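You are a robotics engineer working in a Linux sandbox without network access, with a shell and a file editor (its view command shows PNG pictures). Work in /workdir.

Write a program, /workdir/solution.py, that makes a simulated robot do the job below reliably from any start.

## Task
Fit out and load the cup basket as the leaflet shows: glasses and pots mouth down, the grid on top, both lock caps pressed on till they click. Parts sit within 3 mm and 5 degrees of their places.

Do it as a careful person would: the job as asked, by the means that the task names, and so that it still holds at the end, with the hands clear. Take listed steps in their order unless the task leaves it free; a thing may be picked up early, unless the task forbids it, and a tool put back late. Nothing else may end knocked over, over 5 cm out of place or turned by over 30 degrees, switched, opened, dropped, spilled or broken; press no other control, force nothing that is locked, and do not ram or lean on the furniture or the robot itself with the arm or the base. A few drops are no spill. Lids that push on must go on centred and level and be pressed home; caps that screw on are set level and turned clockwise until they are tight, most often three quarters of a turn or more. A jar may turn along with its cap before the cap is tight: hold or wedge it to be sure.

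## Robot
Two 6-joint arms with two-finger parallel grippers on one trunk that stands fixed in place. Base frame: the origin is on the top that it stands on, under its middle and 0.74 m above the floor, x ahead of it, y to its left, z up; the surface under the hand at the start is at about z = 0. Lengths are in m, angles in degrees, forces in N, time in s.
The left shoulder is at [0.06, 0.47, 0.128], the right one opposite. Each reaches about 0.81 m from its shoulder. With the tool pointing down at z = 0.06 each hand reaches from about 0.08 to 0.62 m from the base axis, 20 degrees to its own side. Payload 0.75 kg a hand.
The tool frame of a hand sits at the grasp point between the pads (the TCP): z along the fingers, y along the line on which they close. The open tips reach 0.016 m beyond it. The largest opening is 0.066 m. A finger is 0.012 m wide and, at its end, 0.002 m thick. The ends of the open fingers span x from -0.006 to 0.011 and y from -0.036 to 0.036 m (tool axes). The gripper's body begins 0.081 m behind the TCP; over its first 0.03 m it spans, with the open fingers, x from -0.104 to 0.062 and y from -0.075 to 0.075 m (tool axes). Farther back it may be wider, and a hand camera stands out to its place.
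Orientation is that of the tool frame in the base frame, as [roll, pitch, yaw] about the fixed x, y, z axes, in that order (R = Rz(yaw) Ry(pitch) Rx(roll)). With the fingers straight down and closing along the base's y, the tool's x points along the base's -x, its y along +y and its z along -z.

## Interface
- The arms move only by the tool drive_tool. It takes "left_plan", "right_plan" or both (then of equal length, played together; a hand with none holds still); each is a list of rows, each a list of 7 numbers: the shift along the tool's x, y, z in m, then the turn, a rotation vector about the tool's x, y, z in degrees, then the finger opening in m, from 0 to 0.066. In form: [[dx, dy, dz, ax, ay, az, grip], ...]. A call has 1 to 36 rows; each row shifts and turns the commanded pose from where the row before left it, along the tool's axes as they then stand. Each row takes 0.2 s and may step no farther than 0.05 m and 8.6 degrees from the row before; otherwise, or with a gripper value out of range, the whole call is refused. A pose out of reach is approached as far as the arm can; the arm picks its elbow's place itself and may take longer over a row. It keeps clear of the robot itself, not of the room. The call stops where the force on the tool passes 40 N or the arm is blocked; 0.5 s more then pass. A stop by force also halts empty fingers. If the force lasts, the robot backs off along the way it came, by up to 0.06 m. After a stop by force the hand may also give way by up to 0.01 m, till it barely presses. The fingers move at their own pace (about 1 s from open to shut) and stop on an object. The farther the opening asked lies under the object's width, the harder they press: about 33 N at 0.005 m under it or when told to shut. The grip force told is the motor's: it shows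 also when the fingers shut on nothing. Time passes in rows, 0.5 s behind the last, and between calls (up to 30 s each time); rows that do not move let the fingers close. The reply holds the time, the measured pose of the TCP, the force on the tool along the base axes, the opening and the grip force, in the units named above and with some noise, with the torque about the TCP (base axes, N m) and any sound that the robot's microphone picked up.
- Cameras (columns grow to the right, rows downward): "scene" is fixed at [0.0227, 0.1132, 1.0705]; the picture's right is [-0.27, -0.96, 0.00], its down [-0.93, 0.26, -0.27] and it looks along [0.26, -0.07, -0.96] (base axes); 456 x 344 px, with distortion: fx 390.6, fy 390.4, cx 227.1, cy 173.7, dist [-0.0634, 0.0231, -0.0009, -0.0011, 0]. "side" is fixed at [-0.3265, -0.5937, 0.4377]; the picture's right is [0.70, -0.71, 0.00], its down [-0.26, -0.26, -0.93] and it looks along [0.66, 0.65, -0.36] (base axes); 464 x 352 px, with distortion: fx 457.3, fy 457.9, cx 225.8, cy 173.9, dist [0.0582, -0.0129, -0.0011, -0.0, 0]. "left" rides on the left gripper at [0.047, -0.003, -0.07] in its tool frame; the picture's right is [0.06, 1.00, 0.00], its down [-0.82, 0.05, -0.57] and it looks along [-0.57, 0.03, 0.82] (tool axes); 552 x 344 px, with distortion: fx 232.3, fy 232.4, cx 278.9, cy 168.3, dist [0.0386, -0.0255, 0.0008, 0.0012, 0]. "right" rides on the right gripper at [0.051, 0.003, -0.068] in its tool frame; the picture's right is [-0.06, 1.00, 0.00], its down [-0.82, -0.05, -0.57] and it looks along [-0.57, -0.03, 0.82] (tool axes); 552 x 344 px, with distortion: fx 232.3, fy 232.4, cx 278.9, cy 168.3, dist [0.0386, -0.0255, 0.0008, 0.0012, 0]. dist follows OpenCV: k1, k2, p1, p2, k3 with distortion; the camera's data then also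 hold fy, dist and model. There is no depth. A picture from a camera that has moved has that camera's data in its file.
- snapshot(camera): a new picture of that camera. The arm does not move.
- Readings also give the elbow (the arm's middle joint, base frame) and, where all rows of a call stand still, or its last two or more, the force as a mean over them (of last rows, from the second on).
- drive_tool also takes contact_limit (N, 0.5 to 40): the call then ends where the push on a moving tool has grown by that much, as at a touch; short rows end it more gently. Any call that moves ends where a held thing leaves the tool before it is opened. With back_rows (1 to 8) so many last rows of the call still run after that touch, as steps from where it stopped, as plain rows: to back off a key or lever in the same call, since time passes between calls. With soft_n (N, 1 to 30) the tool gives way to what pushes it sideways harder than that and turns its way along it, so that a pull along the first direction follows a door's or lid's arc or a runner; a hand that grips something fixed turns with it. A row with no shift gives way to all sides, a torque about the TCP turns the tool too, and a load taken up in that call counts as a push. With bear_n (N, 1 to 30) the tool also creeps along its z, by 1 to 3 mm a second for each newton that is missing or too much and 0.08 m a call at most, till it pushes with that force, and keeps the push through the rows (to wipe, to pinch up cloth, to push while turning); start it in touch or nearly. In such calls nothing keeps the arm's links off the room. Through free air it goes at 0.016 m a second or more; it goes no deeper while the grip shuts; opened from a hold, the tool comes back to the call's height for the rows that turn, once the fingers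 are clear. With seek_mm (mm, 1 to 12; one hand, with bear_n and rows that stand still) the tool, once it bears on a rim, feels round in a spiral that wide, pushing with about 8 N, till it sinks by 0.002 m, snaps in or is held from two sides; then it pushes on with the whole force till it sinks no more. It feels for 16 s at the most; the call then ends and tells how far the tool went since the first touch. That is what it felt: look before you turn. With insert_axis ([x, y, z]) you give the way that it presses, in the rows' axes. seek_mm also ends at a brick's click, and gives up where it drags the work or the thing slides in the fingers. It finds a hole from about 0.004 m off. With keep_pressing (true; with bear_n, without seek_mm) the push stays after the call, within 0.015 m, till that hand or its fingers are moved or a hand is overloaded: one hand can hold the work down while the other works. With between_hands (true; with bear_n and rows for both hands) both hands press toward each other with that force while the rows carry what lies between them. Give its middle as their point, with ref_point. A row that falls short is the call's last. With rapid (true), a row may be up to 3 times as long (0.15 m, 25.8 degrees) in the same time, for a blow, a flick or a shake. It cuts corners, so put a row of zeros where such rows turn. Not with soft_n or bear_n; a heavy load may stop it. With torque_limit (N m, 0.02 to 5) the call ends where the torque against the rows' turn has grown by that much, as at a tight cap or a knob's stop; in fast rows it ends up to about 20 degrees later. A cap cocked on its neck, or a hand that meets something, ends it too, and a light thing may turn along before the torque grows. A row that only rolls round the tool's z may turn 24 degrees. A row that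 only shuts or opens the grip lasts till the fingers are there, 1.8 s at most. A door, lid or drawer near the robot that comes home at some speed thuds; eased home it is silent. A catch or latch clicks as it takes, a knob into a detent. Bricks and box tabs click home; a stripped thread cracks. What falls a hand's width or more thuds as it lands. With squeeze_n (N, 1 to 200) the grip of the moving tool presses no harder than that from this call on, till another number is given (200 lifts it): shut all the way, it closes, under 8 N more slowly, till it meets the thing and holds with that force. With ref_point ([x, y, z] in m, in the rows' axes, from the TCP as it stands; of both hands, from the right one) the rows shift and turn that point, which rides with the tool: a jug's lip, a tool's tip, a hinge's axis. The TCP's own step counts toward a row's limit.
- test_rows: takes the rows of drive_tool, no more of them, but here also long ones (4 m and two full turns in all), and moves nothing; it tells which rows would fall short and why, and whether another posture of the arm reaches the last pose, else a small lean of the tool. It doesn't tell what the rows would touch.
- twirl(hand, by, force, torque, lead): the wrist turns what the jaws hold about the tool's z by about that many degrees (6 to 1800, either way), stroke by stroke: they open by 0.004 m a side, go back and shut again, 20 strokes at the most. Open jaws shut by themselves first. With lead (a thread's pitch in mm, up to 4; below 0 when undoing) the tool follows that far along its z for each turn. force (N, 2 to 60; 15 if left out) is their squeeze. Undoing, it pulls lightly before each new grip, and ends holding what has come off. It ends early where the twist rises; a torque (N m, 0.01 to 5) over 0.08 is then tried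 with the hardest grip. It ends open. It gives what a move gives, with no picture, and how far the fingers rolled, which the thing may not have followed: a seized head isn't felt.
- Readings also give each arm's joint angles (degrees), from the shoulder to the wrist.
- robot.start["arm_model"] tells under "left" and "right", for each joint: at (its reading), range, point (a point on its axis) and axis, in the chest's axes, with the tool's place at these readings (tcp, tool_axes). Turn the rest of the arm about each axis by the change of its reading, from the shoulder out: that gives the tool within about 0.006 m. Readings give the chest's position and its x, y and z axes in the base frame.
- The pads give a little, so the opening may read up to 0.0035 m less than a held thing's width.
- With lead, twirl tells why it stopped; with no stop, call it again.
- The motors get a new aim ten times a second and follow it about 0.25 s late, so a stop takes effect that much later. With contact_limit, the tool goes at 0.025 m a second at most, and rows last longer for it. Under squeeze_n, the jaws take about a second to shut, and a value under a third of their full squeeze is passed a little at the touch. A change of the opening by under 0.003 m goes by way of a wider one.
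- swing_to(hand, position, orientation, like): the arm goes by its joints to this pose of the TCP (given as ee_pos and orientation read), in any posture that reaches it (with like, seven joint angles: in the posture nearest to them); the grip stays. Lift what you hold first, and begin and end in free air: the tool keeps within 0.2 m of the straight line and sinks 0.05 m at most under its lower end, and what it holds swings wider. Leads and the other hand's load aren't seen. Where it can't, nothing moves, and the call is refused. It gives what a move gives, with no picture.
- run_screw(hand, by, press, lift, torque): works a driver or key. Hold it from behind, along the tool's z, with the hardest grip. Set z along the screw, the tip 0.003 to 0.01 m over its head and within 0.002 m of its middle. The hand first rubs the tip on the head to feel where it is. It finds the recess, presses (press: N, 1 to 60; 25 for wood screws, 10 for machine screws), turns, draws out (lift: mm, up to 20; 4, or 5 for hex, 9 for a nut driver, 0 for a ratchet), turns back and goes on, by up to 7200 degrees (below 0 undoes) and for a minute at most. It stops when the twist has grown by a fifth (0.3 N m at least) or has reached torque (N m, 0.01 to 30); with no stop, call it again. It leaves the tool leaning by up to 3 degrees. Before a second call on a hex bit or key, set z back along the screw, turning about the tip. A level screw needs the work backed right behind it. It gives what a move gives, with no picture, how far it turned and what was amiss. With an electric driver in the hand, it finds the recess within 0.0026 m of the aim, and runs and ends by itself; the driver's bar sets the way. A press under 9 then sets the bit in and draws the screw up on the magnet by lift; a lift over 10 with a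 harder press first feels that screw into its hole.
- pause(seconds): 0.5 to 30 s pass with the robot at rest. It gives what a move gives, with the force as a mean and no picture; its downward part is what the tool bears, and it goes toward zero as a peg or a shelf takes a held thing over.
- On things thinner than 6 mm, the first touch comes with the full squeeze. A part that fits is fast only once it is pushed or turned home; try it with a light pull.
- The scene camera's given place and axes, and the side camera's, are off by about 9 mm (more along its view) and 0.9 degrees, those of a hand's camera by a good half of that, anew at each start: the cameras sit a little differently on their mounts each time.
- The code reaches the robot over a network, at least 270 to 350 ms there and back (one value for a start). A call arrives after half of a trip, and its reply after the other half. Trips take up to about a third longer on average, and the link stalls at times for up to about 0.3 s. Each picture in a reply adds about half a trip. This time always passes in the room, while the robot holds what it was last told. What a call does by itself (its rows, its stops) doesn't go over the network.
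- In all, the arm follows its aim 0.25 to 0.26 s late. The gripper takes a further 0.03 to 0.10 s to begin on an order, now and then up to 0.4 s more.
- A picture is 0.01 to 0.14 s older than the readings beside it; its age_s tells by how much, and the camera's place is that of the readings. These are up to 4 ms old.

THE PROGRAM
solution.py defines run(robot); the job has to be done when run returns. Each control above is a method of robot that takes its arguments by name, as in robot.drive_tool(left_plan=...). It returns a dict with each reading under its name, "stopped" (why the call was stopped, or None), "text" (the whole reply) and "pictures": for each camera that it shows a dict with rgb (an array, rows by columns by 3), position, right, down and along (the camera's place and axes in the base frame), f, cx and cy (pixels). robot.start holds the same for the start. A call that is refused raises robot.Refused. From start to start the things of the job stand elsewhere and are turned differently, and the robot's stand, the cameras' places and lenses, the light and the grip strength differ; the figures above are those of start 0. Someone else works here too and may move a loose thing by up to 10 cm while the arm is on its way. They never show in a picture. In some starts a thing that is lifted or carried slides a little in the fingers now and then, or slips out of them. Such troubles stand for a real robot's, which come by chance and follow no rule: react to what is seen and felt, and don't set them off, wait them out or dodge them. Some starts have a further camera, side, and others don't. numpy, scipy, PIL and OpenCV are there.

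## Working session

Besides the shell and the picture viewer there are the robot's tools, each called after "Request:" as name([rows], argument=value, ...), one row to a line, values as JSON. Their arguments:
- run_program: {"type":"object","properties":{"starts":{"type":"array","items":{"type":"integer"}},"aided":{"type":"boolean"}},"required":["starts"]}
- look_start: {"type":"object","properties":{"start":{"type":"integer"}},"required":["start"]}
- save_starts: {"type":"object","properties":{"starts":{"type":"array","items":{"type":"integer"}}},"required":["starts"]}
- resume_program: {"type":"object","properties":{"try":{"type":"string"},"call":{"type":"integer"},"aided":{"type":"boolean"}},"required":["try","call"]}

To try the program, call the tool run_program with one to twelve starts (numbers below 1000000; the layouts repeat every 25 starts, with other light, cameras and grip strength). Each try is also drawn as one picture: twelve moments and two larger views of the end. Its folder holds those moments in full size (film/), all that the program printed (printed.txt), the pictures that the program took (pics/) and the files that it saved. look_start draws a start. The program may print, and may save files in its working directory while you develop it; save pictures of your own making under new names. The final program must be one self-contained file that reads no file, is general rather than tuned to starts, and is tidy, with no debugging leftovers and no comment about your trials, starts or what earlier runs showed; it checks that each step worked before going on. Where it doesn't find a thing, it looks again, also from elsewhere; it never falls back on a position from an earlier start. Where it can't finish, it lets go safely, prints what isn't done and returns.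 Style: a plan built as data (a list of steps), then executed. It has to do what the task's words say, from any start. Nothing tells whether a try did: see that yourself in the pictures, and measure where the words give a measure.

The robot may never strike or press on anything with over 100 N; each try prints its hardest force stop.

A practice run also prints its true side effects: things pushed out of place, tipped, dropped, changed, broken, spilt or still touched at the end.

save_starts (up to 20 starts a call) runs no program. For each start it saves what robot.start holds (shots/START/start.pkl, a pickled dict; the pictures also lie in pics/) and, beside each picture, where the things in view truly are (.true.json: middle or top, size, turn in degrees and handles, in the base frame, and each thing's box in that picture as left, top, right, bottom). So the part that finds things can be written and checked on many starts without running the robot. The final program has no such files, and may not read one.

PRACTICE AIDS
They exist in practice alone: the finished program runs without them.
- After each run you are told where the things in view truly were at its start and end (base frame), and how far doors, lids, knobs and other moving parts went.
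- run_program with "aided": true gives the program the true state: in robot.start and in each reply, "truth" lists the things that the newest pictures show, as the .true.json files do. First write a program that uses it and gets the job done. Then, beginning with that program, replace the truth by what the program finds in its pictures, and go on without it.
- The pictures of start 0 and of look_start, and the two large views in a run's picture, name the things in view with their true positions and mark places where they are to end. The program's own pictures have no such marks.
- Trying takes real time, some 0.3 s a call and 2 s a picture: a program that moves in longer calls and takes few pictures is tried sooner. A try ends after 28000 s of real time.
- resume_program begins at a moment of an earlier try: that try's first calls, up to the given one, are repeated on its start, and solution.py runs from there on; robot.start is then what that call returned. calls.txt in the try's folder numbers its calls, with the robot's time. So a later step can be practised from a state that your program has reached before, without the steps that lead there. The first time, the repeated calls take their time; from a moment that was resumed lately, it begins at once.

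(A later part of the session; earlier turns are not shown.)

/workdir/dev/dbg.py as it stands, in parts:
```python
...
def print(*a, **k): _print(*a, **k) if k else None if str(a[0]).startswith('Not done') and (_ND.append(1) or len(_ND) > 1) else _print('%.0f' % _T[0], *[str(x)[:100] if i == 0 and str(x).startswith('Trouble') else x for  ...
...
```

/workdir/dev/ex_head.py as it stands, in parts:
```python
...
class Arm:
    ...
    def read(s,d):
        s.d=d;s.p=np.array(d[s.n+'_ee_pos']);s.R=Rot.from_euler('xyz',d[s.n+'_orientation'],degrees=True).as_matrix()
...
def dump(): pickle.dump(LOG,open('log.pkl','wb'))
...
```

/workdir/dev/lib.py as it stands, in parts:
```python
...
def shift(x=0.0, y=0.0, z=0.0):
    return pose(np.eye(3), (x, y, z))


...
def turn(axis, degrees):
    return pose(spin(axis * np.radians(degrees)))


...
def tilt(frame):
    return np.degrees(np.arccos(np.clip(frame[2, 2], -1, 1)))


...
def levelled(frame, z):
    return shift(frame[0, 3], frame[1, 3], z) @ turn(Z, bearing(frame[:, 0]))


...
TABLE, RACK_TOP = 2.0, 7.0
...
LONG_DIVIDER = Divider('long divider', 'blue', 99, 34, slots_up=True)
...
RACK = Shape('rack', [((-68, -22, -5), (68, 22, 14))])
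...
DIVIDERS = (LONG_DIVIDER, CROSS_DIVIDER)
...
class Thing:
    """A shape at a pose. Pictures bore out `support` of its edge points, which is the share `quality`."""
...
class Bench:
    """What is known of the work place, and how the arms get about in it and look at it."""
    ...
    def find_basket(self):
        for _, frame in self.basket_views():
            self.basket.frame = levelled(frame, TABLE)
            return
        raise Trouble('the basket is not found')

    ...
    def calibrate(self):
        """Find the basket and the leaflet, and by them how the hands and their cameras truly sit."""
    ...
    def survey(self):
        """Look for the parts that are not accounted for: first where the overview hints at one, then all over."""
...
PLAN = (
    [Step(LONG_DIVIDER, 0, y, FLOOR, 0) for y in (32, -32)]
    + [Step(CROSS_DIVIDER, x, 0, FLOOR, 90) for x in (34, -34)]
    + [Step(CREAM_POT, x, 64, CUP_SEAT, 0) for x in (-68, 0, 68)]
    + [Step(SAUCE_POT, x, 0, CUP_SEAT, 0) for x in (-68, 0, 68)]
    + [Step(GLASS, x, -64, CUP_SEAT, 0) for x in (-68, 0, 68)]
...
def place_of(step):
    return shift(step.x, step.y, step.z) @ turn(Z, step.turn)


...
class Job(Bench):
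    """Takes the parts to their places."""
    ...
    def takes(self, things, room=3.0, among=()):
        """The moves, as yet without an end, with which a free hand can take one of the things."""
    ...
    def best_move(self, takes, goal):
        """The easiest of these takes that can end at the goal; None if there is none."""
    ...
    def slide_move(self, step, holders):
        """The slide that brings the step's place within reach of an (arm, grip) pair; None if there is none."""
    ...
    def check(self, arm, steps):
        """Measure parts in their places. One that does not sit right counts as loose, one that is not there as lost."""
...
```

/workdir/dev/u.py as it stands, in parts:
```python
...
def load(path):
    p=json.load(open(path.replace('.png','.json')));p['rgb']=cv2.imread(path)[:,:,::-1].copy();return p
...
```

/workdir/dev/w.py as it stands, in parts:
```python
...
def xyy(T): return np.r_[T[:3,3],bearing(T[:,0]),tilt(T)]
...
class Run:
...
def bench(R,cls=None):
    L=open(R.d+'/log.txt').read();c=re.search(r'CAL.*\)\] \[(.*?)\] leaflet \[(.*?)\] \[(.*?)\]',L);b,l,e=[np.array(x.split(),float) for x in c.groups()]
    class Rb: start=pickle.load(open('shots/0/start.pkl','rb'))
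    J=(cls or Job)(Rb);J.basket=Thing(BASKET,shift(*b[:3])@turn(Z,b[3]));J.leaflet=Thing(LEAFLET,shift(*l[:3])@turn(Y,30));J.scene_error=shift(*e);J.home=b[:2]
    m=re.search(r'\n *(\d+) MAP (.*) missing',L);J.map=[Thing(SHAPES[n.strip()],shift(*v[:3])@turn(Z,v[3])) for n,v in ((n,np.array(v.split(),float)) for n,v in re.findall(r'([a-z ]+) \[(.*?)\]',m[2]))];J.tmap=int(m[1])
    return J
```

```bash
cd /workdir && cat dev/w.py; cat py; sed -n 200,246p src/b_shapes.py; sed -n 209,240p runs/061_start201/log.txt | cut -c1-200; grep -h "SLIDE" runs/*/log.txt | wc -l; grep -l "SLIDE" runs/*/log.txt | tr '\n' ' '
```

```text
import sys,time;sys.path.insert(0,'/workdir/dev')
import os;os.environ['OPENBLAS_NUM_THREADS']='1'
from u import pickle,json,glob,mont,snaps,zoom,plot
from lib import *
np.set_printoptions(precision=2,suppress=True,linewidth=170)
def over(shot,things,k=1.5,flip=True,covers=(),text=True,im=None):
    im=im if im is not None else cv2.resize(shot.picture['rgb'],None,fx=k,fy=k,interpolation=cv2.INTER_CUBIC);L=[]
    for t in things:
        P=shot.visible_edges(t.shape,t.frame,covers);u,n=shot.trace(P,t.frame)
        if not len(P): continue
        o=shot.edge_offsets(t.shape.colour,u,n,1.5)
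        for (x,y),e in zip(u,o): cv2.circle(im,(int((x+.5)*k*16-8),int((y+.5)*k*16-8)),10,(0,255,0) if abs(e)<.8 else (255,0,255),-1,cv2.LINE_AA,4)
        L.append((u.mean(0)*k,'%s %.2f'%(t.shape.name[:5],t.quality)))
    if flip: im=im[::-1,::-1].copy()
    for c,s in L if text else (): cv2.putText(im,s,tuple(int(v) for v in (np.array(im.shape[1::-1])-c if flip else c)),0,.45,(255,255,0),1)
    return im
def xyy(T): return np.r_[T[:3,3],bearing(T[:,0]),tilt(T)]
def shots006(s,idx):
    st=pickle.load(open(f'shots/{s}/start.pkl','rb'));C=pickle.load(open('dev/cal.pkl','rb'))
    class R: start=st
    S=snaps(f'006_start{s}');out=[]
    for i in idx:
        A=Arm(R,S[i]['cam']);A.mount,A.offsets,b=C[s,A.name];A.note(S[i]['read']);sh=A.shot_of(S[i]);sh.basket=Thing(BASKET,b);sh.arm=A;out.append(sh)
    return out
import lib as _lib
SHAPES={v.name:v for k,v in vars(_lib).items() if isinstance(v,Shape)};SHAPES.update({k+'.rim':v.rim for k,v in list(SHAPES.items()) if hasattr(v,'rim')});SHAPES['rim']=BASKET.rim
def _things(L): return [Thing(Shape('hand',b) if b is not None else SHAPES[n],f) for n,f,b in L]
class Run:
    def __init__(s,name):
        s.d=glob.glob(f'runs/{name}')[-1] if '_' in name else name;s.SH,s.F=pickle.load(open(s.d+'/fits.pkl','rb'))
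    def shot(s,n,frame=None,covers=()):
        m=s.SH[n];p=dict(m,rgb=cv2.imread(f'{s.d}/sh/{n}.jpg')[:,:,::-1].copy());sh=Shot(p,m['frame'] if frame is None else frame);sh.n=n
        if 'mount' in m: sh.tool=sh.frame@inv(m['mount']);sh.block_fingers(sh.tool,m['width'])
        sh.covers=_things(covers);return sh
    def fit(s,i):
        "list of (shot with covers, shape, guess, frame)"
        return [(s.shot(*x[:3]),SHAPES[x[3]],x[4],x[5]) for x in s.F[i]['S']]
    def ims(s,i,k=1.4,guess=False):
        D={}
        for sh,shape,g,f in s.fit(i): D[sh.n]=over(sh,[Thing(shape,g if guess else f)],k,text=False,flip=False,im=D.get(sh.n))
        for n in D:
            D[n]=D[n][::-1,::-1].copy();cv2.putText(D[n],'%s #%d sh%d'%(s.d[5:],i,n),(4,16),0,.5,(255,255,0),1)
        return list(D.values())
import re
def bench(R,cls=None):
    L=open(R.d+'/log.txt').read();c=re.search(r'CAL.*\)\] \[(.*?)\] leaflet \[(.*?)\] \[(.*?)\]',L);b,l,e=[np.array(x.split(),float) for x in c.groups()]
    class Rb: start=pickle.load(open('shots/0/start.pkl','rb'))
    J=(cls or Job)(Rb);J.basket=Thing(BASKET,shift(*b[:3])@turn(Z,b[3]));J.leaflet=Thing(LEAFLET,shift(*l[:3])@turn(Y,30));J.scene_error=shift(*e);J.home=b[:2]
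    m=re.search(r'\n *(\d+) MAP (.*) missing',L);J.map=[Thing(SHAPES[n.strip()],shift(*v[:3])@turn(Z,v[3])) for n,v in ((n,np.array(v.split(),float)) for n,v in re.findall(r'([a-z ]+) \[(.*?)\]',m[2]))];J.tmap=int(m[1])
    return J
#!/bin/bash
cd /workdir; PYTHONPATH=$PYTHONPATH:/workdir/dev OPENBLAS_NUM_THREADS=1 exec python3 "$@"

def grid_shape(name, z, under=()):
    """The grid with its underside at that height, on top of some boxes."""
    top = z + GRID_PLATE
    boxes = [((-x, -y, z), (x, y, top)) for x, y in ((102, 88), (113, 58), (124, 28))]
    corners = [(124, -25), (124, 25), (102, 88), (-102, 88), (-124, 25), (-124, -25), (-102, -88), (102, -88)]
    holes = [mesh(14, 12, 188, 160, 4.47, 4.47, top)] + [ring(4.6, top, 16, x, True) for x in (PIN_X, -PIN_X)]
    return Perforated(name, [*boxes, ((-30, -7, z), (30, 7, z + 33)), *under], 'blue', border(corners, top, 4),
                      holes, (188 / 14, 160 / 12), GRID_PLATE, Grip([(0, 0, z + 17)], 14, 36, 19, (1, 1)))


BASKET = Perforated(
    'basket',
    np.concatenate([mirrored([((-104, 94, 0), (104, 98, RIM))], Y),
                    mirrored([((100, -98, 0), (104, 98, RIM)), ((103, -22, 0), (122, 22, POST_TOP)),
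                              ((PIN_X - 4, -4, POST_TOP), (PIN_X + 4, 4, PIN_TOP))], X)]),
    'pale',
    np.vstack([border(oblong(104, 98), RIM, 5), border(oblong(100, 94), RIM, 5, hole=True)]
              + [border(oblong(9.5, 22, x), POST_TOP, 4) for x in (112.5, -112.5)]),
    [mesh(18, 16, 200, 188, 3.3, 3.6, FLOOR)], (200 / 18, 188 / 16), 0,
    Grip([(PIN_X, 0, 58)], 44, 62, 10, (2, 2)))
GRID = grid_shape('grid', 0)
COVERED_BASKET = grid_shape('covered basket', POST_TOP, BASKET.boxes)
LONG_DIVIDER = Divider('long divider', 'blue', 99, 34, slots_up=True)
CROSS_DIVIDER = Divider('cross divider', 'yellow', 93, 32, slots_up=False)
CREAM_POT = Round('cream pot', 'grey', ((24, 0), (18.9, 54.5), (17.8, 57), (15.3, 58.1)), 0.1,
                  Grip([(0, 0, 43), (0, 0, 47)], 40.5, 58, 46, (1, 1)), crease=(18.65, 56.4), bore=22)
SAUCE_POT = Round('sauce pot', 'grey', ((24, 0), (19, 53.2), (18.2, 55.2), (16.2, 56)), 0.35,
                  Grip([(0, 0, 43), (0, 0, 47)], 40.5, 58, 46, (1, 1)), crease=(18.9, 54.3), bore=22)
GLASS = Round('shot glass', 'green', ((24.1, 0), (17.15, 60.1), (16.75, 61.1), (15.75, 61.5)), 0.35,
              Grip([(0, 0, 46), (0, 0, 52)], 38.5, 58, 46, (1, 1)), crease=(17.25, 59.8))
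CAP = Round('lock cap', 'red', ((10.9, 0), (10.9, 11.7), (9.1, 17.9)), 0.0,
            Grip([(0, 0, 11)], 21.5, 40, 13, (0.7, 0.7)), bore=3.7)
LEAFLET = Shape('leaflet', [((-10, -218, 0), (-6, 218, 330))], 'paper',
                np.vstack([line((0, -210, 0), (0, 210, 0), -Z, 5)]
                          + [line(210 * side, 210 * side + 200 * Z, side, 5) for side in (Y, -Y)]))
LEAFLET_LEAN = 30
RACK = Shape('rack', [((-68, -22, -5), (68, 22, 14))])
MAST = Shape('mast', [((-50, -50, 0), (50, 50, 50)), ((-50, -30, 50), (30, 30, 400))])
ARM_BASE = Shape('arm base', [((-x, -y, 0), (x, y, z)) for x, y, z in ((100, 42, 60), (42, 100, 60), (60, 60, 170))])
ARM_BASE.cloud = np.vstack([ring(104, z, 56)[:, :3] for z in range(0, 78, 11)]
                           + [ring(70, z, 24)[:, :3] for z in range(77, 171, 23)])
POTS = (CREAM_POT, SAUCE_POT)
CUPS = (*POTS, GLASS)
DIVIDERS = (LONG_DIVIDER, CROSS_DIVIDER)
STOCK = {GRID: 1, LONG_DIVIDER: 2, CROSS_DIVIDER: 2, GLASS: 3, CREAM_POT: 3, SAUCE_POT: 3, CAP: 2}

 254 STEP cross divider (34, 0, 5.0, 90) cpu 36
 254 SLIDE [-0.5 31. ]
 254    go right [ 280.  -426.7  227.9] [ 10. 104. 104.   0.  91.  10.]
 259   pick left basket [354.9 -45.1   2.   83.9   0. ] lean 10 at [113.   0.  58.] cost 6.1
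 259    go left [344.9  95.3 187.5] [ -49.   62.   65.   -7.   81. -132.]
 266     fit#240 track_mesh basket[67] 327/358 [-0.1 -0.5 -0.5  4.3  1.2  0.9]
 266     presence basket 0.86
 269      creep left [ 0.5 -0.1  0.2  1.5  3.1  5.4] F [-0.5 -0.7  2.9] trim [ 0. -0. -0. -0.  0. -0.]
 269    settle left [ 0.5 -0.1  0.2  1.5  3.1  5.4] F [-0.5 -0.7  2.9]
 269     fit#242 grasp basket[67] 320/355 basket[68] 374/414 [-0.3 -0.1  0.3  2.7  2.4 -0.7]
 269     fit#243 grasp basket[68] 378/414 [-0.1 -0.   0.1  0.3 -0.2 -0.4]
 269     presence basket 0.86
 270      creep left [ 0.5  0.5 -0.2 -0.1 -2.9  4.2] F [-3.5  5.2 -0.4] trim [ 0. -0. -0. -0.  0. -0.]
 270    settle left [ 0.5  0.5 -0.2 -0.1 -2.9  4.2] F [-3.5  5.2 -0.4]
 274      creep left [ 2.   0.3 -0.8 -2.8  2.4  4.4] F [ 0.7 -1.4  2.3] trim [ 0. -0. -0. -0.  0. -0.]
 274      creep left [ 0.4  0.3  1.5 -0.   1.3  0.1] F [ 5.1 -4.6 -1.4] trim [ 0.6  0.9  2.7  1.2 -2.  -1.2]
 274    settle left [ 0.4  0.3  1.5 -0.   1.3  0.1] F [ 5.1 -4.6 -1.4]
 276    grip left 0 43.7 F [ 4.6 -5.2  0.4]
 279      creep left [ 4.5  2.8  1.  -0.4  5.   9.3] F [ 5.1 -6.7 -0.9] trim [ 0.6  0.9  2.7  1.2 -2.  -1.2]
 280      creep left [-0.1  0.1  0.1 -0.   0.   0.1] F [-0.4  0.   0.8] trim [ 0.6  0.9  2.7  1.2 -2.  -1.2]
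 282    grip left 51.7 51.7 F [-0.3  0.1  0. ]
 284      creep left [-1.  -0.7  1.2  4.2 -2.  -5.5] F [ 1.  -0.1 -3.1] trim [ 0.6  0.9  2.7  1.2 -2.  -1.2]
 286    grip left 66.0 65.7 F [ 2.1 -0.5 -2.9]
 286    go left [309.8  66.8 274.4] [-58.  62.  48.  -0.  93.   1.]
 292     fit#244 track_mesh basket[69] 1158/1212 [ 0.3  0.3 -0.4 -0.2 -1.6 -3.2]
 292     fit#246 sight_basket basket.rim[69] 304/307 
 292 STEP cross divider (34, 0, 5.0, 90) cpu 37
 292    go left [280.  426.7 227.9] [-10. 104. 104.   0.  91. -10.]
 296    go right [ 324.3 -206.7  219.5] [ 31.  92. 101.  31.  60. -61.]
 300   pick left cross divider [454.8 272.7   8.9 -94.7   0.1] lean 20 at [ 0.  0. 34.] cost 31.5
 300    go left [409.5 278.6 178. ] [-31.  77.  87.   6.  70. -30.]
 302    go left [482.9 311.9 166.2] [-11.  63.  71. -20.  79.  87.]
94
runs/021_start11/log.txt runs/021_start2/log.txt runs/021_start7/log.txt runs/023_start1/log.txt runs/023_start11/log.txt runs/023_start2/log.txt runs/023_start7/log.txt runs/024_start10/log.txt runs/024_start12/log.txt runs/024_start3/log.txt runs/024_start8/log.txt runs/025_start41/log.txt runs/027_start27/log.txt runs/027_start37/log.txt runs/030_start27/log.txt runs/030_start32/log.txt runs/030_start37/log.txt runs/033_start76/log.txt runs/033_start77/log.txt runs/033_start78/log.txt runs/033_start83/log.txt runs/033_start94/log.txt runs/034_start101/log.txt runs/034_start102/log.txt runs/034_start103/log.txt runs/035_start107/log.txt runs/035_start111/log.txt runs/035_start112/log.txt runs/035_start113/log.txt runs/037_start113/log.txt runs/037_start119/log.txt runs/037_start136/log.txt runs/037_start137/log.txt runs/037_start88/log.txt runs/040_start119/log.txt runs/040_start126/log.txt runs/040_start128/log.txt runs/040_start132/log.txt runs/040_start133/log.txt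 runs/043_start126/log.txt runs/044_start127/log.txt runs/051_start151/log.txt runs/051_start152/log.txt runs/051_start161/log.txt runs/051_start162/log.txt runs/051_start163/log.txt runs/054_start23/log.txt runs/056_start23/log.txt runs/061_start201/log.txt 
```

```bash
cd /workdir && cat > dev/z1.py <<'EOF'
from w import *
R=Run('061_start201')
sh=[s for s in R.SH if s.get('arm')=='left'][0]
def scene(dx=0,dy=0,da=0,off=None):
    J=bench(R);J.loose=[t for t in J.map if t.shape is not LONG_DIVIDER];J.rack=[Thing(RACK,t.frame) for t in J.map if t.shape in DIVIDERS]
    J.basket.frame=shift(dx,dy)@J.basket.frame@turn(Z,da);J.home=J.basket.frame[:2,3]
    for st in PLAN[:2]: J.fitted[st]=Thing(st.shape,place_of(st))
    J.arms[0].offsets=np.array([-36,-6,1,111,19,-51])/1000
    return J
if __name__=='__main__':
  for dx,dy,da in [(0,0,0),(0,-5,0),(0,-10,0),(0,-15,0),(0,-20,0),(5,0,0),(10,0,0),(-10,0,0),(0,0,2),(0,0,-2)]:
    J=scene(dx,dy,da);st=PLAN[2];things=[t for t in J.loose if t.shape is st.shape];T=J.takes(things);t0=time.time()
    m=J.best_move(T,J.basket.frame@place_of(st));s=J.slide_move(st,[(m.arm,m.take.tool) for m in T])
    print(dx,dy,da,[(m.arm.name[0],int(m.thing.frame[0,3]),round(180-tilt(m.take.tool))) for m in T],bool(m),s and (s.leave.frame-s.take.frame)[:2,3],[m.arm.name[0] for m in J.takes([J.basket])],'%.1f'%(time.time()-t0))
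EOF
./py dev/z1.py; python3 - <<'EOF'
from PIL import Image
import glob
fs=['runs/060_start201/pics/055_scene.png','runs/060_start201/pics/190_left.png','runs/060_start201/pics/057_left.png','runs/060_start201/pics/060_left.png']
M=Image.new('RGB',(1600,1100))
for i,f in enumerate(fs):
    im=Image.open(f);k=800/im.size[0];M.paste(im.resize((800,int(im.size[1]*k))),((i%2)*800,(i//2)*600))
M.save('/tmp/m.png')
EOF
```

```text
0 0 0 [('l', 486, 0), ('l', 486, 10), ('l', 486, 10), ('l', 486, 20), ('l', 486, 20), ('l', 486, 28), ('l', 486, 35), ('l', 455, 0), ('l', 455, 10), ('l', 455, 10), ('l', 455, 20), ('l', 455, 20), ('l', 455, 28), ('l', 455, 35)] False [-10.  30.] ['l', 'l', 'l', 'l', 'l', 'r', 'r', 'r', 'r', 'r', 'r', 'r'] 0.1
0 -5 0 [('l', 486, 0), ('l', 486, 10), ('l', 486, 10), ('l', 486, 20), ('l', 486, 20), ('l', 486, 28), ('l', 486, 35), ('l', 455, 0), ('l', 455, 10), ('l', 455, 10), ('l', 455, 20), ('l', 455, 20), ('l', 455, 28), ('l', 455, 35)] False [-20.  30.] ['l', 'l', 'l', 'l', 'l', 'r', 'r', 'r', 'r', 'r', 'r', 'r'] 0.1
0 -10 0 [('l', 486, 0), ('l', 486, 10), ('l', 486, 10), ('l', 486, 20), ('l', 486, 20), ('l', 486, 28), ('l', 486, 35), ('l', 455, 0), ('l', 455, 10), ('l', 455, 10), ('l', 455, 20), ('l', 455, 20), ('l', 455, 28), ('l', 455, 35)] False [-10.  40.] ['l', 'l', 'l', 'l', 'l', 'r', 'r', 'r', 'r', 'r', 'r', 'r'] 0.1
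0 -15 0 [('l', 486, 0), ('l', 486, 10), ('l', 486, 10), ('l', 486, 20), ('l', 486, 20), ('l', 486, 28), ('l', 486, 35), ('l', 455, 0), ('l', 455, 10), ('l', 455, 10), ('l', 455, 20), ('l', 455, 20), ('l', 455, 28), ('l', 455, 35)] False [-20.  40.] ['l', 'l', 'l', 'l', 'l', 'r', 'r', 'r', 'r', 'r', 'r', 'r'] 0.1
0 -20 0 [('l', 486, 0), ('l', 486, 10), ('l', 486, 10), ('l', 486, 20), ('l', 486, 20), ('l', 486, 28), ('l', 486, 35), ('l', 455, 0), ('l', 455, 10), ('l', 455, 10), ('l', 455, 20), ('l', 455, 20), ('l', 455, 28), ('l', 455, 35)] False [-10.  50.] ['l', 'l', 'l', 'l', 'r', 'r', 'r', 'r', 'r', 'r', 'r'] 0.1
5 0 0 [('l', 486, 0), ('l', 486, 10), ('l', 486, 10), ('l', 486, 20), ('l', 486, 20), ('l', 486, 28), ('l', 486, 35), ('l', 455, 0), ('l', 455, 10), ('l', 455, 10), ('l', 455, 20), ('l', 455, 20), ('l', 455, 28), ('l', 455, 35)] False [-20.  30.] ['l', 'l', 'l', 'l', 'l', 'r', 'r', 'r', 'r', 'r', 'r', 'r'] 0.1
10 0 0 [('l', 486, 0), ('l', 486, 10), ('l', 486, 10), ('l', 486, 20), ('l', 486, 20), ('l', 486, 28), ('l', 486, 35), ('l', 455, 0), ('l', 455, 10), ('l', 455, 10), ('l', 455, 20), ('l', 455, 20), ('l', 455, 28), ('l', 455, 35)] False [-20.  30.] ['l', 'l', 'l', 'l', 'l', 'r', 'r', 'r', 'r', 'r', 'r', 'r'] 0.1
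-10 0 0 [('l', 486, 0), ('l', 486, 10), ('l', 486, 10), ('l', 486, 20), ('l', 486, 20), ('l', 486, 28), ('l', 486, 35), ('l', 455, 0), ('l', 455, 10), ('l', 455, 10), ('l', 455, 20), ('l', 455, 20), ('l', 455, 28), ('l', 455, 35)] False [ 0. 30.] ['l', 'l', 'l', 'l', 'l', 'r', 'r', 'r', 'r', 'r', 'r', 'r'] 0.1
0 0 2 [('l', 486, 0), ('l', 486, 10), ('l', 486, 10), ('l', 486, 20), ('l', 486, 20), ('l', 486, 28), ('l', 486, 35), ('l', 455, 0), ('l', 455, 10), ('l', 455, 10), ('l', 455, 20), ('l', 455, 20), ('l', 455, 28), ('l', 455, 35)] False [ 0. 40.] ['l', 'l', 'l', 'l', 'l', 'r', 'r', 'r', 'r', 'r', 'r', 'r'] 0.1
0 0 -2 [('l', 486, 0), ('l', 486, 10), ('l', 486, 10), ('l', 486, 20), ('l', 486, 20), ('l', 486, 28), ('l', 486, 35), ('l', 455, 0), ('l', 455, 10), ('l', 455, 10), ('l', 455, 20), ('l', 455, 20), ('l', 455, 28), ('l', 455, 35)] False [-10.  30.] ['l', 'l', 'l', 'l', 'l', 'r', 'r', 'r', 'r', 'r', 'r', 'r'] 0.1
```

View /tmp/m.png

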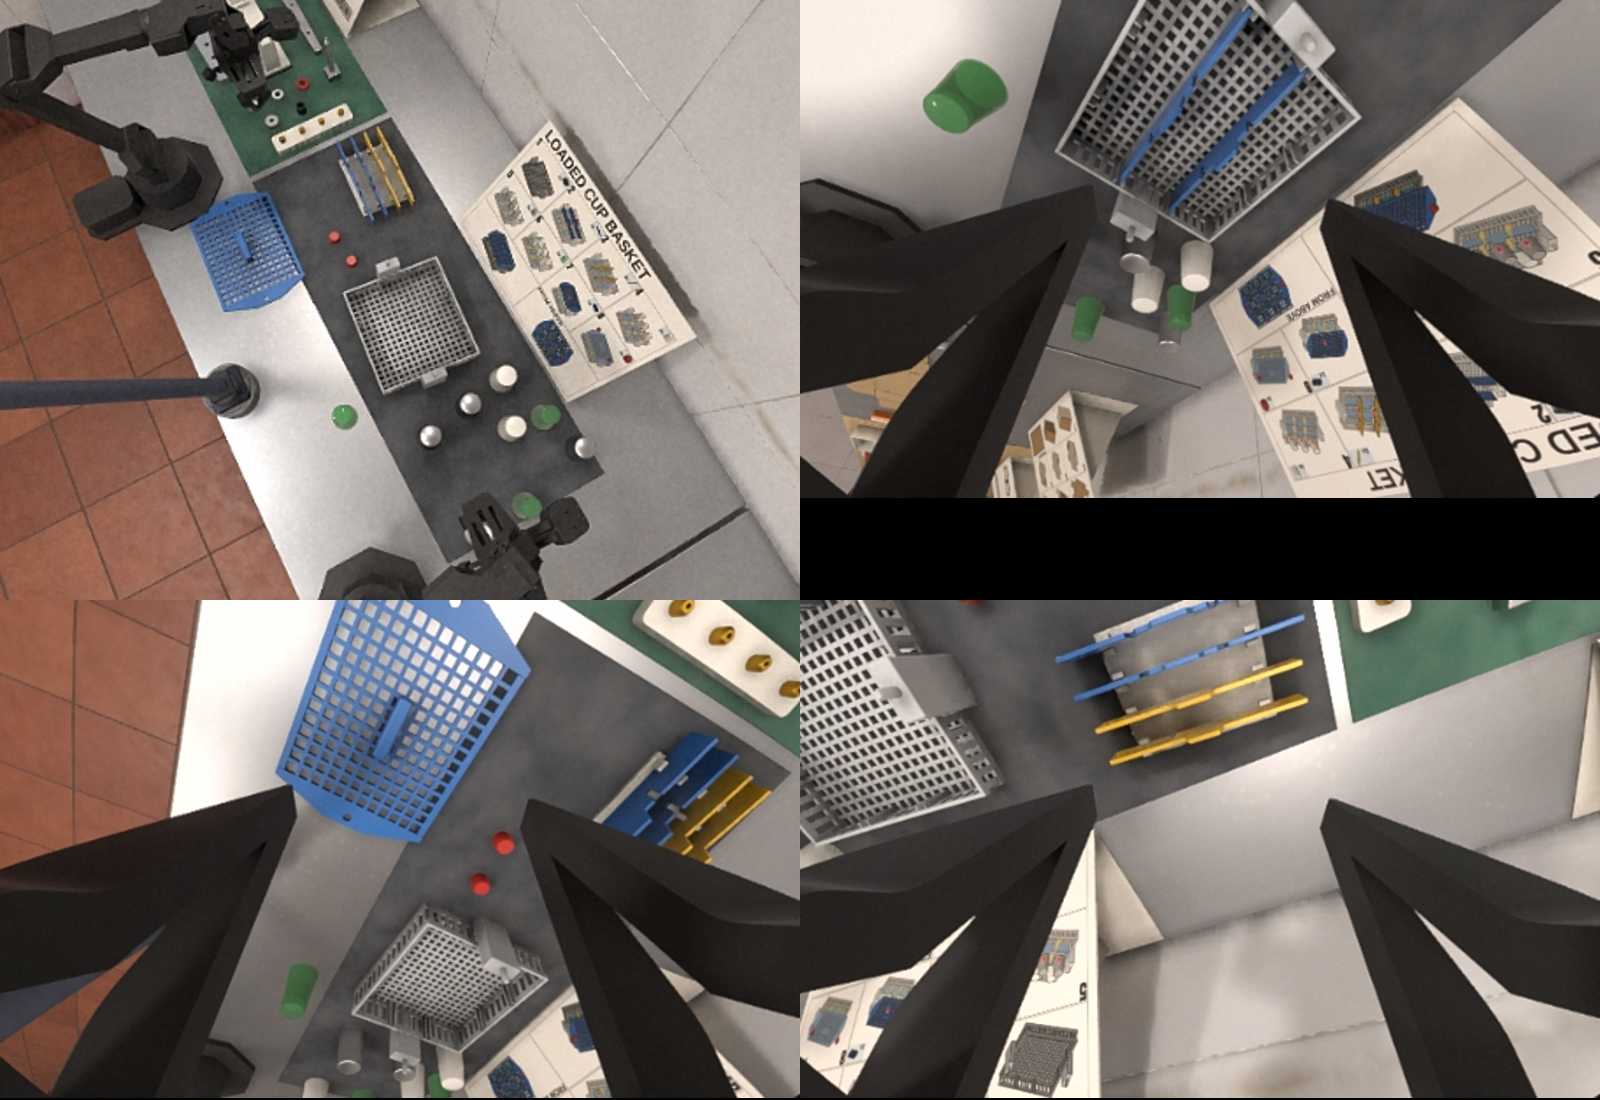

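```bash
cd /workdir && sed -n 95,260p src/d_arm.py; cat runs/060_start201/pics/060_left.json; ls runs/060_start201; sed -n 1,40p dev/u.py
```

```text
    def lag(self, joints, ways):
        """How far each joint trails its command when it moves the given way (-1 to 1)."""
        reach = norm(self.wrist(self.forward(joints))[:2]) / 500
        sag = np.array([0, 1.35 * reach - 0.18, -0.55, 0, -0.05, 0])
        friction = np.array([0.1, 0.86 * reach - 0.05, 0.35, 0.1, 0.15, 0.1])
        return np.radians(sag + friction * ways) + self.trim

    def resync(self):
        """Give the robot a command that is known exactly."""
        aim = inv(self.drift) @ self.drawn_in(self.forward(self.joints + self.lag(self.joints, np.zeros(6))))
        angles = Rotation.from_matrix(aim[:3, :3]).as_euler('xyz', degrees=True).round(1)
        position = (aim[:3, 3] / 1000).round(4)
        try:
            reply = self.robot.swing_to(hand=self.name, position=position.tolist(), orientation=angles.tolist())
        except self.robot.Refused:
            return
        for arm in self.pair:
            arm.note(reply)
        self.aim = self.drift @ pose(Rotation.from_euler('xyz', angles, degrees=True).as_matrix(), 1000 * position)
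        self.aim_known = not reply['stopped']

    def drive(self, aims):
        """Send commanded poses, one per row; returns the replies' text."""
        heard, aims = '', list(aims)
        while aims:
            rows = []
            while aims and len(rows) < 36:
                twist = to_twist(inv(self.aim) @ aims[0])
                excess = max(norm(twist[:3]) / 45, norm(twist[3:]) / 140)
                if excess > 1:
                    twist /= np.ceil(excess)
                else:
                    aims.pop(0)
                metres, degrees = (twist[:3] / 1000).round(4), np.degrees(twist[3:] / 1000).round(2)
                self.aim = self.aim @ pose(spin(np.radians(degrees)), 1000 * metres)
                rows.append([*metres.tolist(), *degrees.tolist(), round(float(self.opening) / 1000, 4)])
            try:
                reply = self.robot.drive_tool(**{f'{self.name}_plan': rows})
                for arm in self.pair:
                    arm.note(reply)
                heard += reply['text']
                problem = reply['stopped'] or ('out of reach' in reply['text'] and 'a pose was out of reach')
            except self.robot.Refused as refusal:
                problem = str(refusal)
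            if problem:
                self.aim = self.forward(self.joints + self.lag(self.joints, np.zeros(6)))
                self.aim_known = False
                raise Trouble(f'the {self.name} arm stopped: {problem}')
        return heard

    def follow(self, tools):
        """Take the tool through poses, one per row, leading each joint by its lag."""
        path = [self.joints] + [self.inverse(self.drawn_in(tool)) - self.offsets for tool in tools]
        return self.drive([self.forward(joints + self.lag(joints, np.tanh((joints - path[max(i - 3, 0)]) / 0.0015)))
                           for i, joints in enumerate(path[1:])])

    def creep(self, *stations, pace=4.0):
        """Go straight to each of some poses close by, at so many mm a row."""
        tools = []
        for start, end in zip((self.tool, *stations), stations):
            twist = to_twist(inv(start) @ end)
            count = 1 + int(max(norm(twist[:3]), norm(twist[3:]) / 8) / pace)
            tools += [start @ from_twist(twist * (i + 1) / count) for i in range(count)]
        return self.follow(tools)

    def settle(self, tool, within, point=PAD, pace=4.0):
        """Creep to a pose till a point of the tool frame is within so many mm of where it should be."""
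        tool = self.drawn_in(tool)
        for count in range(8):
            self.creep(tool, pace=pace)
            miss = np.r_[carry(tool, point) - carry(self.tool, point), to_twist(tool @ inv(self.tool))[3:]]
            if norm(miss * (1, 1, 0.25, 0.02, 0.02, 0.06)) < within:
                return
            if count and norm(miss[:3]) > max(16 - 2 * count, 7):
                raise Trouble(f'something is in the way of the {self.name} hand')
            self.trim = np.clip(self.trim + 0.35 * (self.inverse(tool) - self.offsets - self.joints), -0.012, 0.012)

    def relax(self):
        """Stop pushing, and stay where the tool has got to."""
        self.creep(self.tool)

    def grip(self, opening):
        self.opening = opening
        self.drive([self.aim] * 3)

    def snap(self):
        picture = self.robot.snapshot(camera=self.name)['pictures'][self.name]
        self.joints = self.inverse(self.drift @ Shot.told_frame(picture) @ inv(self.told_mount))
        shot = Shot(picture, self.tool @ self.mount)
        shot.block_fingers(self.tool, self.width)
        return shot

    def fit_mount(self, pictures):
        """Find how the camera truly sits on the hand, from the fingers in its pictures."""
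        mount = self.told_mount
        shots = [Shot(picture, mount) for picture in pictures]
        fingers = finger_shape(self.width)
        steps = np.r_[0:13:1.5, -12:0:1.5]
        frame = best_of(shots, fingers, [shift(*mount[:3, :3] @ step) for step in lattice(steps, steps, steps * 1.3)])
        found = fit(shots, fingers, frame, (3, 3, 3, 6, 6, 6), spans=(6, 4, 3, 2, 2), pivot=mount[:3, 3])
        if found.quality < 0.6:
            raise Trouble(f'the {self.name} fingers are not made out')
        self.mount = inv(found.frame) @ mount

    def fit_offsets(self, views, basket):
        """Find the joints' offsets from (joint readings, basket seen from the tool) pairs.

        Returns the basket's pose and the worst misfit.
        """
        def misfits(values):
            frame = inv(basket @ from_twist(np.r_[values[6:8], 0, 0, 0, values[8]]))
            return np.concatenate([
                to_twist(frame @ self.forward(joints + values[:6] / 1000) @ seen) * (1, 1, 1, 0.1, 0.1, 0.2)
                for joints, seen in views] + [0.3 * values / (6, 6, 6, 40, 40, 40, 200, 200, 200)])

        best = least_squares(misfits, np.zeros(9), method='lm', max_nfev=60)
        self.offsets = best.x[:6] / 1000
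        return basket @ from_twist(np.r_[best.x[6:8], 0, 0, 0, best.x[8]]), abs(best.fun[:-9]).max()


{"position": [0.4306, 0.3025, 0.3551], "right": [0.4246, 0.8994, -0.1037], "down": [0.7911, -0.3128, 0.5257], "along": [0.4404, -0.3052, -0.8443], "f": 232.3, "cx": 278.9, "cy": 168.3, "fy": 232.4, "dist": [0.0386, -0.0255, 0.0008, 0.0012, 0], "model": "radial", "age_s": 0.051}calls.txt
film
film.png
pics
printed.txt
solution.py
import pickle,cv2,numpy as np,json,glob,os
from scipy.spatial.transform import Rotation as Rot
np.set_printoptions(precision=4,suppress=True,linewidth=160)
def K(p): return np.array([[p['f'],0,p['cx']],[0,p.get('fy',p['f']),p['cy']],[0,0,1.]])
def Rc(p): return np.array([p['right'],p['down'],p['along']],float).T
def ray(p,uv):
    x=cv2.undistortPoints(np.array(uv,float).reshape(-1,1,2),K(p),np.array(p['dist'],float)).reshape(-1,2)
    d=np.c_[x,np.ones(len(x))]@Rc(p).T
    return d/np.linalg.norm(d,axis=1)[:,None]
def tri(obs):
    A=np.zeros((3,3));b=np.zeros(3)
    for p,uv in obs:
        d=ray(p,uv)[0];M=np.eye(3)-np.outer(d,d);A+=M;b+=M@np.array(p['position'])
    return np.linalg.solve(A,b)
def load(path):
    p=json.load(open(path.replace('.png','.json')));p['rgb']=cv2.imread(path)[:,:,::-1].copy();return p
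def mont(ims,out,cols=2,k=1,labels=None):
    ims=[cv2.resize(i,None,fx=k,fy=k,interpolation=cv2.INTER_CUBIC if k>1 else cv2.INTER_AREA) for i in ims]
    h=max(i.shape[0] for i in ims);w=max(i.shape[1] for i in ims)
    o=np.zeros((h*((len(ims)+cols-1)//cols),w*cols,3),np.uint8)
    for n,i in enumerate(ims):
        i=np.ascontiguousarray(i)
        if i.ndim==2:i=np.dstack([i]*3)
        if labels: cv2.putText(i,str(labels[n]),(4,18),0,0.6,(255,255,0),2)
        o[n//cols*h:n//cols*h+i.shape[0],n%cols*w:n%cols*w+i.shape[1]]=i
    cv2.imwrite(out,o[:,:,::-1])
def snaps(run):
    L=pickle.load(open(f'runs/{run}/log.pkl','rb'));out=[];last=None
    for l in L:
        if l[0]=='go': last=l[4]
        else:
            c,p=list(l[4]['pictures'].items())[0];p=dict(p);p['cam']=c;p['read']=last;out.append(p)
    return out
def zoom(im,x0,y0,w,h,k,tick=10):
    c=cv2.resize(np.ascontiguousarray(im[y0:y0+h,x0:x0+w]),None,fx=k,fy=k,interpolation=cv2.INTER_CUBIC)
    for x in range(-(-x0//tick)*tick,x0+w,tick):
        X=int((x-x0+.5)*k);cv2.line(c,(X,0),(X,6),(255,0,0));
        if x%(2*tick)==0:cv2.putText(c,str(x),(X-12,18),0,0.4,(255,0,0))
    for y in range(-(-y0//tick)*tick,y0+h,tick):
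        Y=int((y-y0+.5)*k);cv2.line(c,(0,Y),(6,Y),(255,0,0))
```

```bash
cd /workdir && cat > dev/z2.py <<'EOF'
from w import *
from u import load
import lib
D='runs/060_start201/pics/'
R=Run('061_start201')
st=pickle.load(open('shots/1/start.pkl','rb'))
st201=glob.glob('shots/201/start.pkl')
st=pickle.load(open(st201[0],'rb'))
files=[f for f in sorted(glob.glob(D+'*.png')) if '000_' not in f]
class Rb:
    start=st;Refused=RuntimeError
    def snapshot(s,camera):
        f=files.pop(0)
        assert camera in f,(camera,f)
        s.last=f
        return dict(pictures={camera:load(f)})
Bench.go=lambda s,a,t:None
Bench.aim_camera=lambda *a,**k:None
rb=Rb();J=Job(rb)
_e=Bench.enter
def enter(s,found):
    print(rb.last[-14:],'; '.join('%s %s %.2f'%(t.shape.name,xyy(t.frame).round(1),t.quality) for t in found if t.shape in DIVIDERS));_e(s,found)
Bench.enter=enter
J.calibrate();J.home=J.basket.frame[:2,3];print(xyy(J.basket.frame),xyy(J.leaflet.frame),[a.offsets for a in J.arms])
try: J.survey()
except AssertionError as e: print(e)
print(rb.last)
for t in J.loose: print(t.shape.name,xyy(t.frame),'%.2f'%t.quality)
for t in J.rack: print('rack',xyy(t.frame))
J.robot=None
for a in J.arms: a.robot=None
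J.album=[]
pickle.dump(dict(basket=J.basket.frame,leaflet=J.leaflet.frame,rack=[t.frame for t in J.rack],loose=[(t.shape.name,t.frame) for t in J.loose],off=[a.offsets for a in J.arms]),open('dev/z2.pkl','wb'))
J.loose=[t for t in J.loose if t.shape is not LONG_DIVIDER]
for s in PLAN[:2]: J.fitted[s]=Thing(s.shape,place_of(s))
s=PLAN[2];T=J.takes([t for t in J.loose if t.shape is s.shape])
print([(m.arm.name[0],int(m.thing.frame[0,3]),round(180-tilt(m.take.tool))) for m in T])
t0=time.time();m=J.slide_move(s,[(m.arm,m.take.tool) for m in T]);print(m and (m.leave.frame-m.take.frame)[:2,3],time.time()-t0)
EOF
```

```text
(no output)
```

Request:
save_starts(starts=[201])

```text
shots/201: start.pkl, 
```

```bash
cd /workdir && time ./py dev/z2.py
```

```text
[354.32 -44.41   1.66 -95.94   0.18] [ 547.78 -104.72    0.      0.     30.  ] [array([-0.04, -0.01,  0.  ,  0.11,  0.02, -0.05]), array([ 0.03, -0.01, -0.  , -0.07,  0.02,  0.03])]
s/057_left.png 
s/060_left.png long divider [425.9 276.9   8.   85.1   0.1] 1.00; cross divider [484.7 269.4   8.3  85.1   0.1] 0.85; cross divider [455.3 272.7   7.9  85.2   0. ] 0.79
/063_right.png 
/065_right.png 
/068_right.png 
/070_right.png 
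/073_right.png 
s/075_left.png cross divider [486.  268.8   5.8  85.3   0.3] 0.86; cross divider [456.3 271.2   5.   85.2   0.3] 0.85; long divider [426.2 273.7   5.4  85.2   0.5] 0.84
s/078_left.png 
s/080_left.png long divider [425.8 275.5   8.1  85.1   0.1] 1.00; cross divider [484.8 270.1   8.4  85.2   0.1] 0.83; cross divider [455.4 273.    7.8  85.1   0.1] 0.79
s/083_left.png long divider [396.  278.6   8.   85.2   0.1] 1.00; cross divider [486.2 269.1   5.3  85.2   0.3] 0.89; cross divider [454.9 271.5   8.4  85.2   0.1] 0.84; long divider [425.2 275.4   9.7  85.3   0.1] 0.82
runs/060_start201/pics/083_left.png
long divider [396.01 278.57   7.97  85.21   0.11] 1.00
grid [136.79 254.95   0.5   86.64   0.75] 1.00
cream pot [ 428.08 -305.4     1.97    0.      0.16] 0.90
cross divider [486.19 269.06   5.33  85.19   0.26] 0.89
cream pot [ 460.53 -217.5     1.62    0.      0.17] 0.89
shot glass [ 164.3  -139.61   -3.24   -0.      0.35] 0.88
cross divider [454.88 271.54   8.44  85.19   0.07] 0.84
lock cap [315.1  128.02   0.87   0.     0.08] 0.84
lock cap [308.19 190.83   1.48   0.     0.08] 0.84
long divider [425.18 275.37   9.73  85.26   0.1 ] 0.82
cream pot [ 282.02 -437.16    0.85   -0.      0.27] 0.80
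shot glass [ 494.18 -315.96    2.63   -0.      0.3 ] 0.72
shot glass [ 382.28 -438.53    0.61    0.      0.39] 0.64
sauce pot [ 519.52 -395.8     0.95   -0.      0.56] 0.51
sauce pot [ 287.16 -247.65    1.2     0.      0.18] 0.47
sauce pot [ 378.44 -231.12    2.36   -0.      0.31] 0.44
rack [396.01 278.57   7.97  85.21   0.11]
rack [486.19 269.06   5.33  85.19   0.26]
rack [454.88 271.54   8.44  85.19   0.07]
rack [425.18 275.37   9.73  85.26   0.1 ]
[('l', 486, 0), ('l', 486, 10), ('l', 486, 10), ('l', 486, 20), ('l', 486, 20), ('l', 486, 28), ('l', 486, 35), ('l', 454, 0), ('l', 454, 10), ('l', 454, 10), ('l', 454, 20), ('l', 454, 20), ('l', 454, 28), ('l', 454, 35)]
[ 0. 30.] 0.04545450210571289
real	0m35.189s
user	0m34.469s
sys	0m0.363s
```

```bash
cd /workdir && python3 - <<'EOF'
s=open('dev/z2.py').read()
s=s[:s.index("J.robot=None")]+'''
J.loose=[t for t in J.loose if t.shape is not LONG_DIVIDER]
files[:]=[D+n+'.png' for n in '119_left 120_right 160_left 161_right 166_left 168_left 170_left'.split()]
J.check(J.arms[0],PLAN[:1]);J.check(J.arms[0],PLAN[1:2])
print([xyy(t.frame) for t in J.fitted.values()])
for k in range(3):
    J.basket.frame=levelled(J.basket.frame,TABLE);print(xyy(J.basket.frame),J.home)
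    s=PLAN[2];T=J.takes([t for t in J.loose if t.shape is s.shape])
    print([(m.arm.name[0],int(m.thing.frame[0,3]),round(180-tilt(m.take.tool))) for m in T])
    print([(m.arm.name[0],round(180-tilt(m.take.tool)),round(m.cost,1)) for m in J.takes([J.basket])])
    t0=time.time();m=J.slide_move(s,[(m.arm,m.take.tool) for m in T]);print(m and (m.leave.frame-m.take.frame)[:2,3],time.time()-t0)
    J.find_basket()
pickle.dump(dict(basket=J.basket.frame,leaflet=J.leaflet.frame,rack=[t.frame for t in J.rack],loose=[(t.shape.name,t.frame) for t in J.loose],off=[a.offsets for a in J.arms],sh=[a.shoulder for a in J.arms],fitted=[t.frame for t in J.fitted.values()]),open('dev/z2.pkl','wb'))
'''
open('dev/z3.py','w').write(s)
EOF
./py dev/z3.py | tail -n 14; diff runs/060_start201/solution.py dev/lib.py && echo same
```

```text
rack [425.18 275.37   9.73  85.26   0.1 ]
[array([ 1.39, 32.34,  5.55, -0.09,  0.71]), array([  1.5 , -31.34,   5.68,  -0.01,   0.74])]
[354.04 -44.95   2.   -96.15   0.  ] [354.32 -44.41]
[('l', 486, 0), ('l', 486, 10), ('l', 486, 10), ('l', 486, 20), ('l', 486, 20), ('l', 486, 28), ('l', 486, 35), ('l', 454, 0), ('l', 454, 10), ('l', 454, 10), ('l', 454, 20), ('l', 454, 20), ('l', 454, 28), ('l', 454, 35)]
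[('l', 0, np.float64(6.3)), ('l', 10, np.float64(7.0)), ('l', 10, np.float64(6.1)), ('l', 20, np.float64(8.3)), ('l', 20, np.float64(6.3)), ('r', 0, np.float64(6.4)), ('r', 10, np.float64(7.1)), ('r', 10, np.float64(6.2)), ('r', 20, np.float64(6.4)), ('r', 20, np.float64(6.5)), ('r', 28, np.float64(6.8)), ('r', 35, np.float64(7.8))]
None 1.1127781867980957
[354.85 -44.19   2.   -96.09   0.  ] [354.32 -44.41]
[('l', 486, 0), ('l', 486, 10), ('l', 486, 10), ('l', 486, 20), ('l', 486, 20), ('l', 486, 28), ('l', 486, 35), ('l', 454, 0), ('l', 454, 10), ('l', 454, 10), ('l', 454, 20), ('l', 454, 20), ('l', 454, 28), ('l', 454, 35)]
[('l', 0, np.float64(6.3)), ('l', 10, np.float64(7.0)), ('l', 10, np.float64(6.1)), ('l', 20, np.float64(8.3)), ('l', 20, np.float64(6.3)), ('r', 0, np.float64(6.4)), ('r', 10, np.float64(7.1)), ('r', 10, np.float64(6.2)), ('r', 20, np.float64(6.5)), ('r', 20, np.float64(6.5)), ('r', 28, np.float64(6.9)), ('r', 35, np.float64(7.8))]
None 1.1215403079986572
[354.66 -44.13   2.   -96.13   0.  ] [354.32 -44.41]
[('l', 486, 0), ('l', 486, 10), ('l', 486, 10), ('l', 486, 20), ('l', 486, 20), ('l', 486, 28), ('l', 486, 35), ('l', 454, 0), ('l', 454, 10), ('l', 454, 10), ('l', 454, 20), ('l', 454, 20), ('l', 454, 28), ('l', 454, 35)]
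[('l', 0, np.float64(6.3)), ('l', 10, np.float64(7.0)), ('l', 10, np.float64(6.1)), ('l', 20, np.float64(8.3)), ('l', 20, np.float64(6.3)), ('r', 0, np.float64(6.4)), ('r', 10, np.float64(7.1)), ('r', 10, np.float64(6.2)), ('r', 20, np.float64(6.5)), ('r', 20, np.float64(6.5)), ('r', 28, np.float64(6.9)), ('r', 35, np.float64(7.8))]
None 1.1104471683502197
same
```

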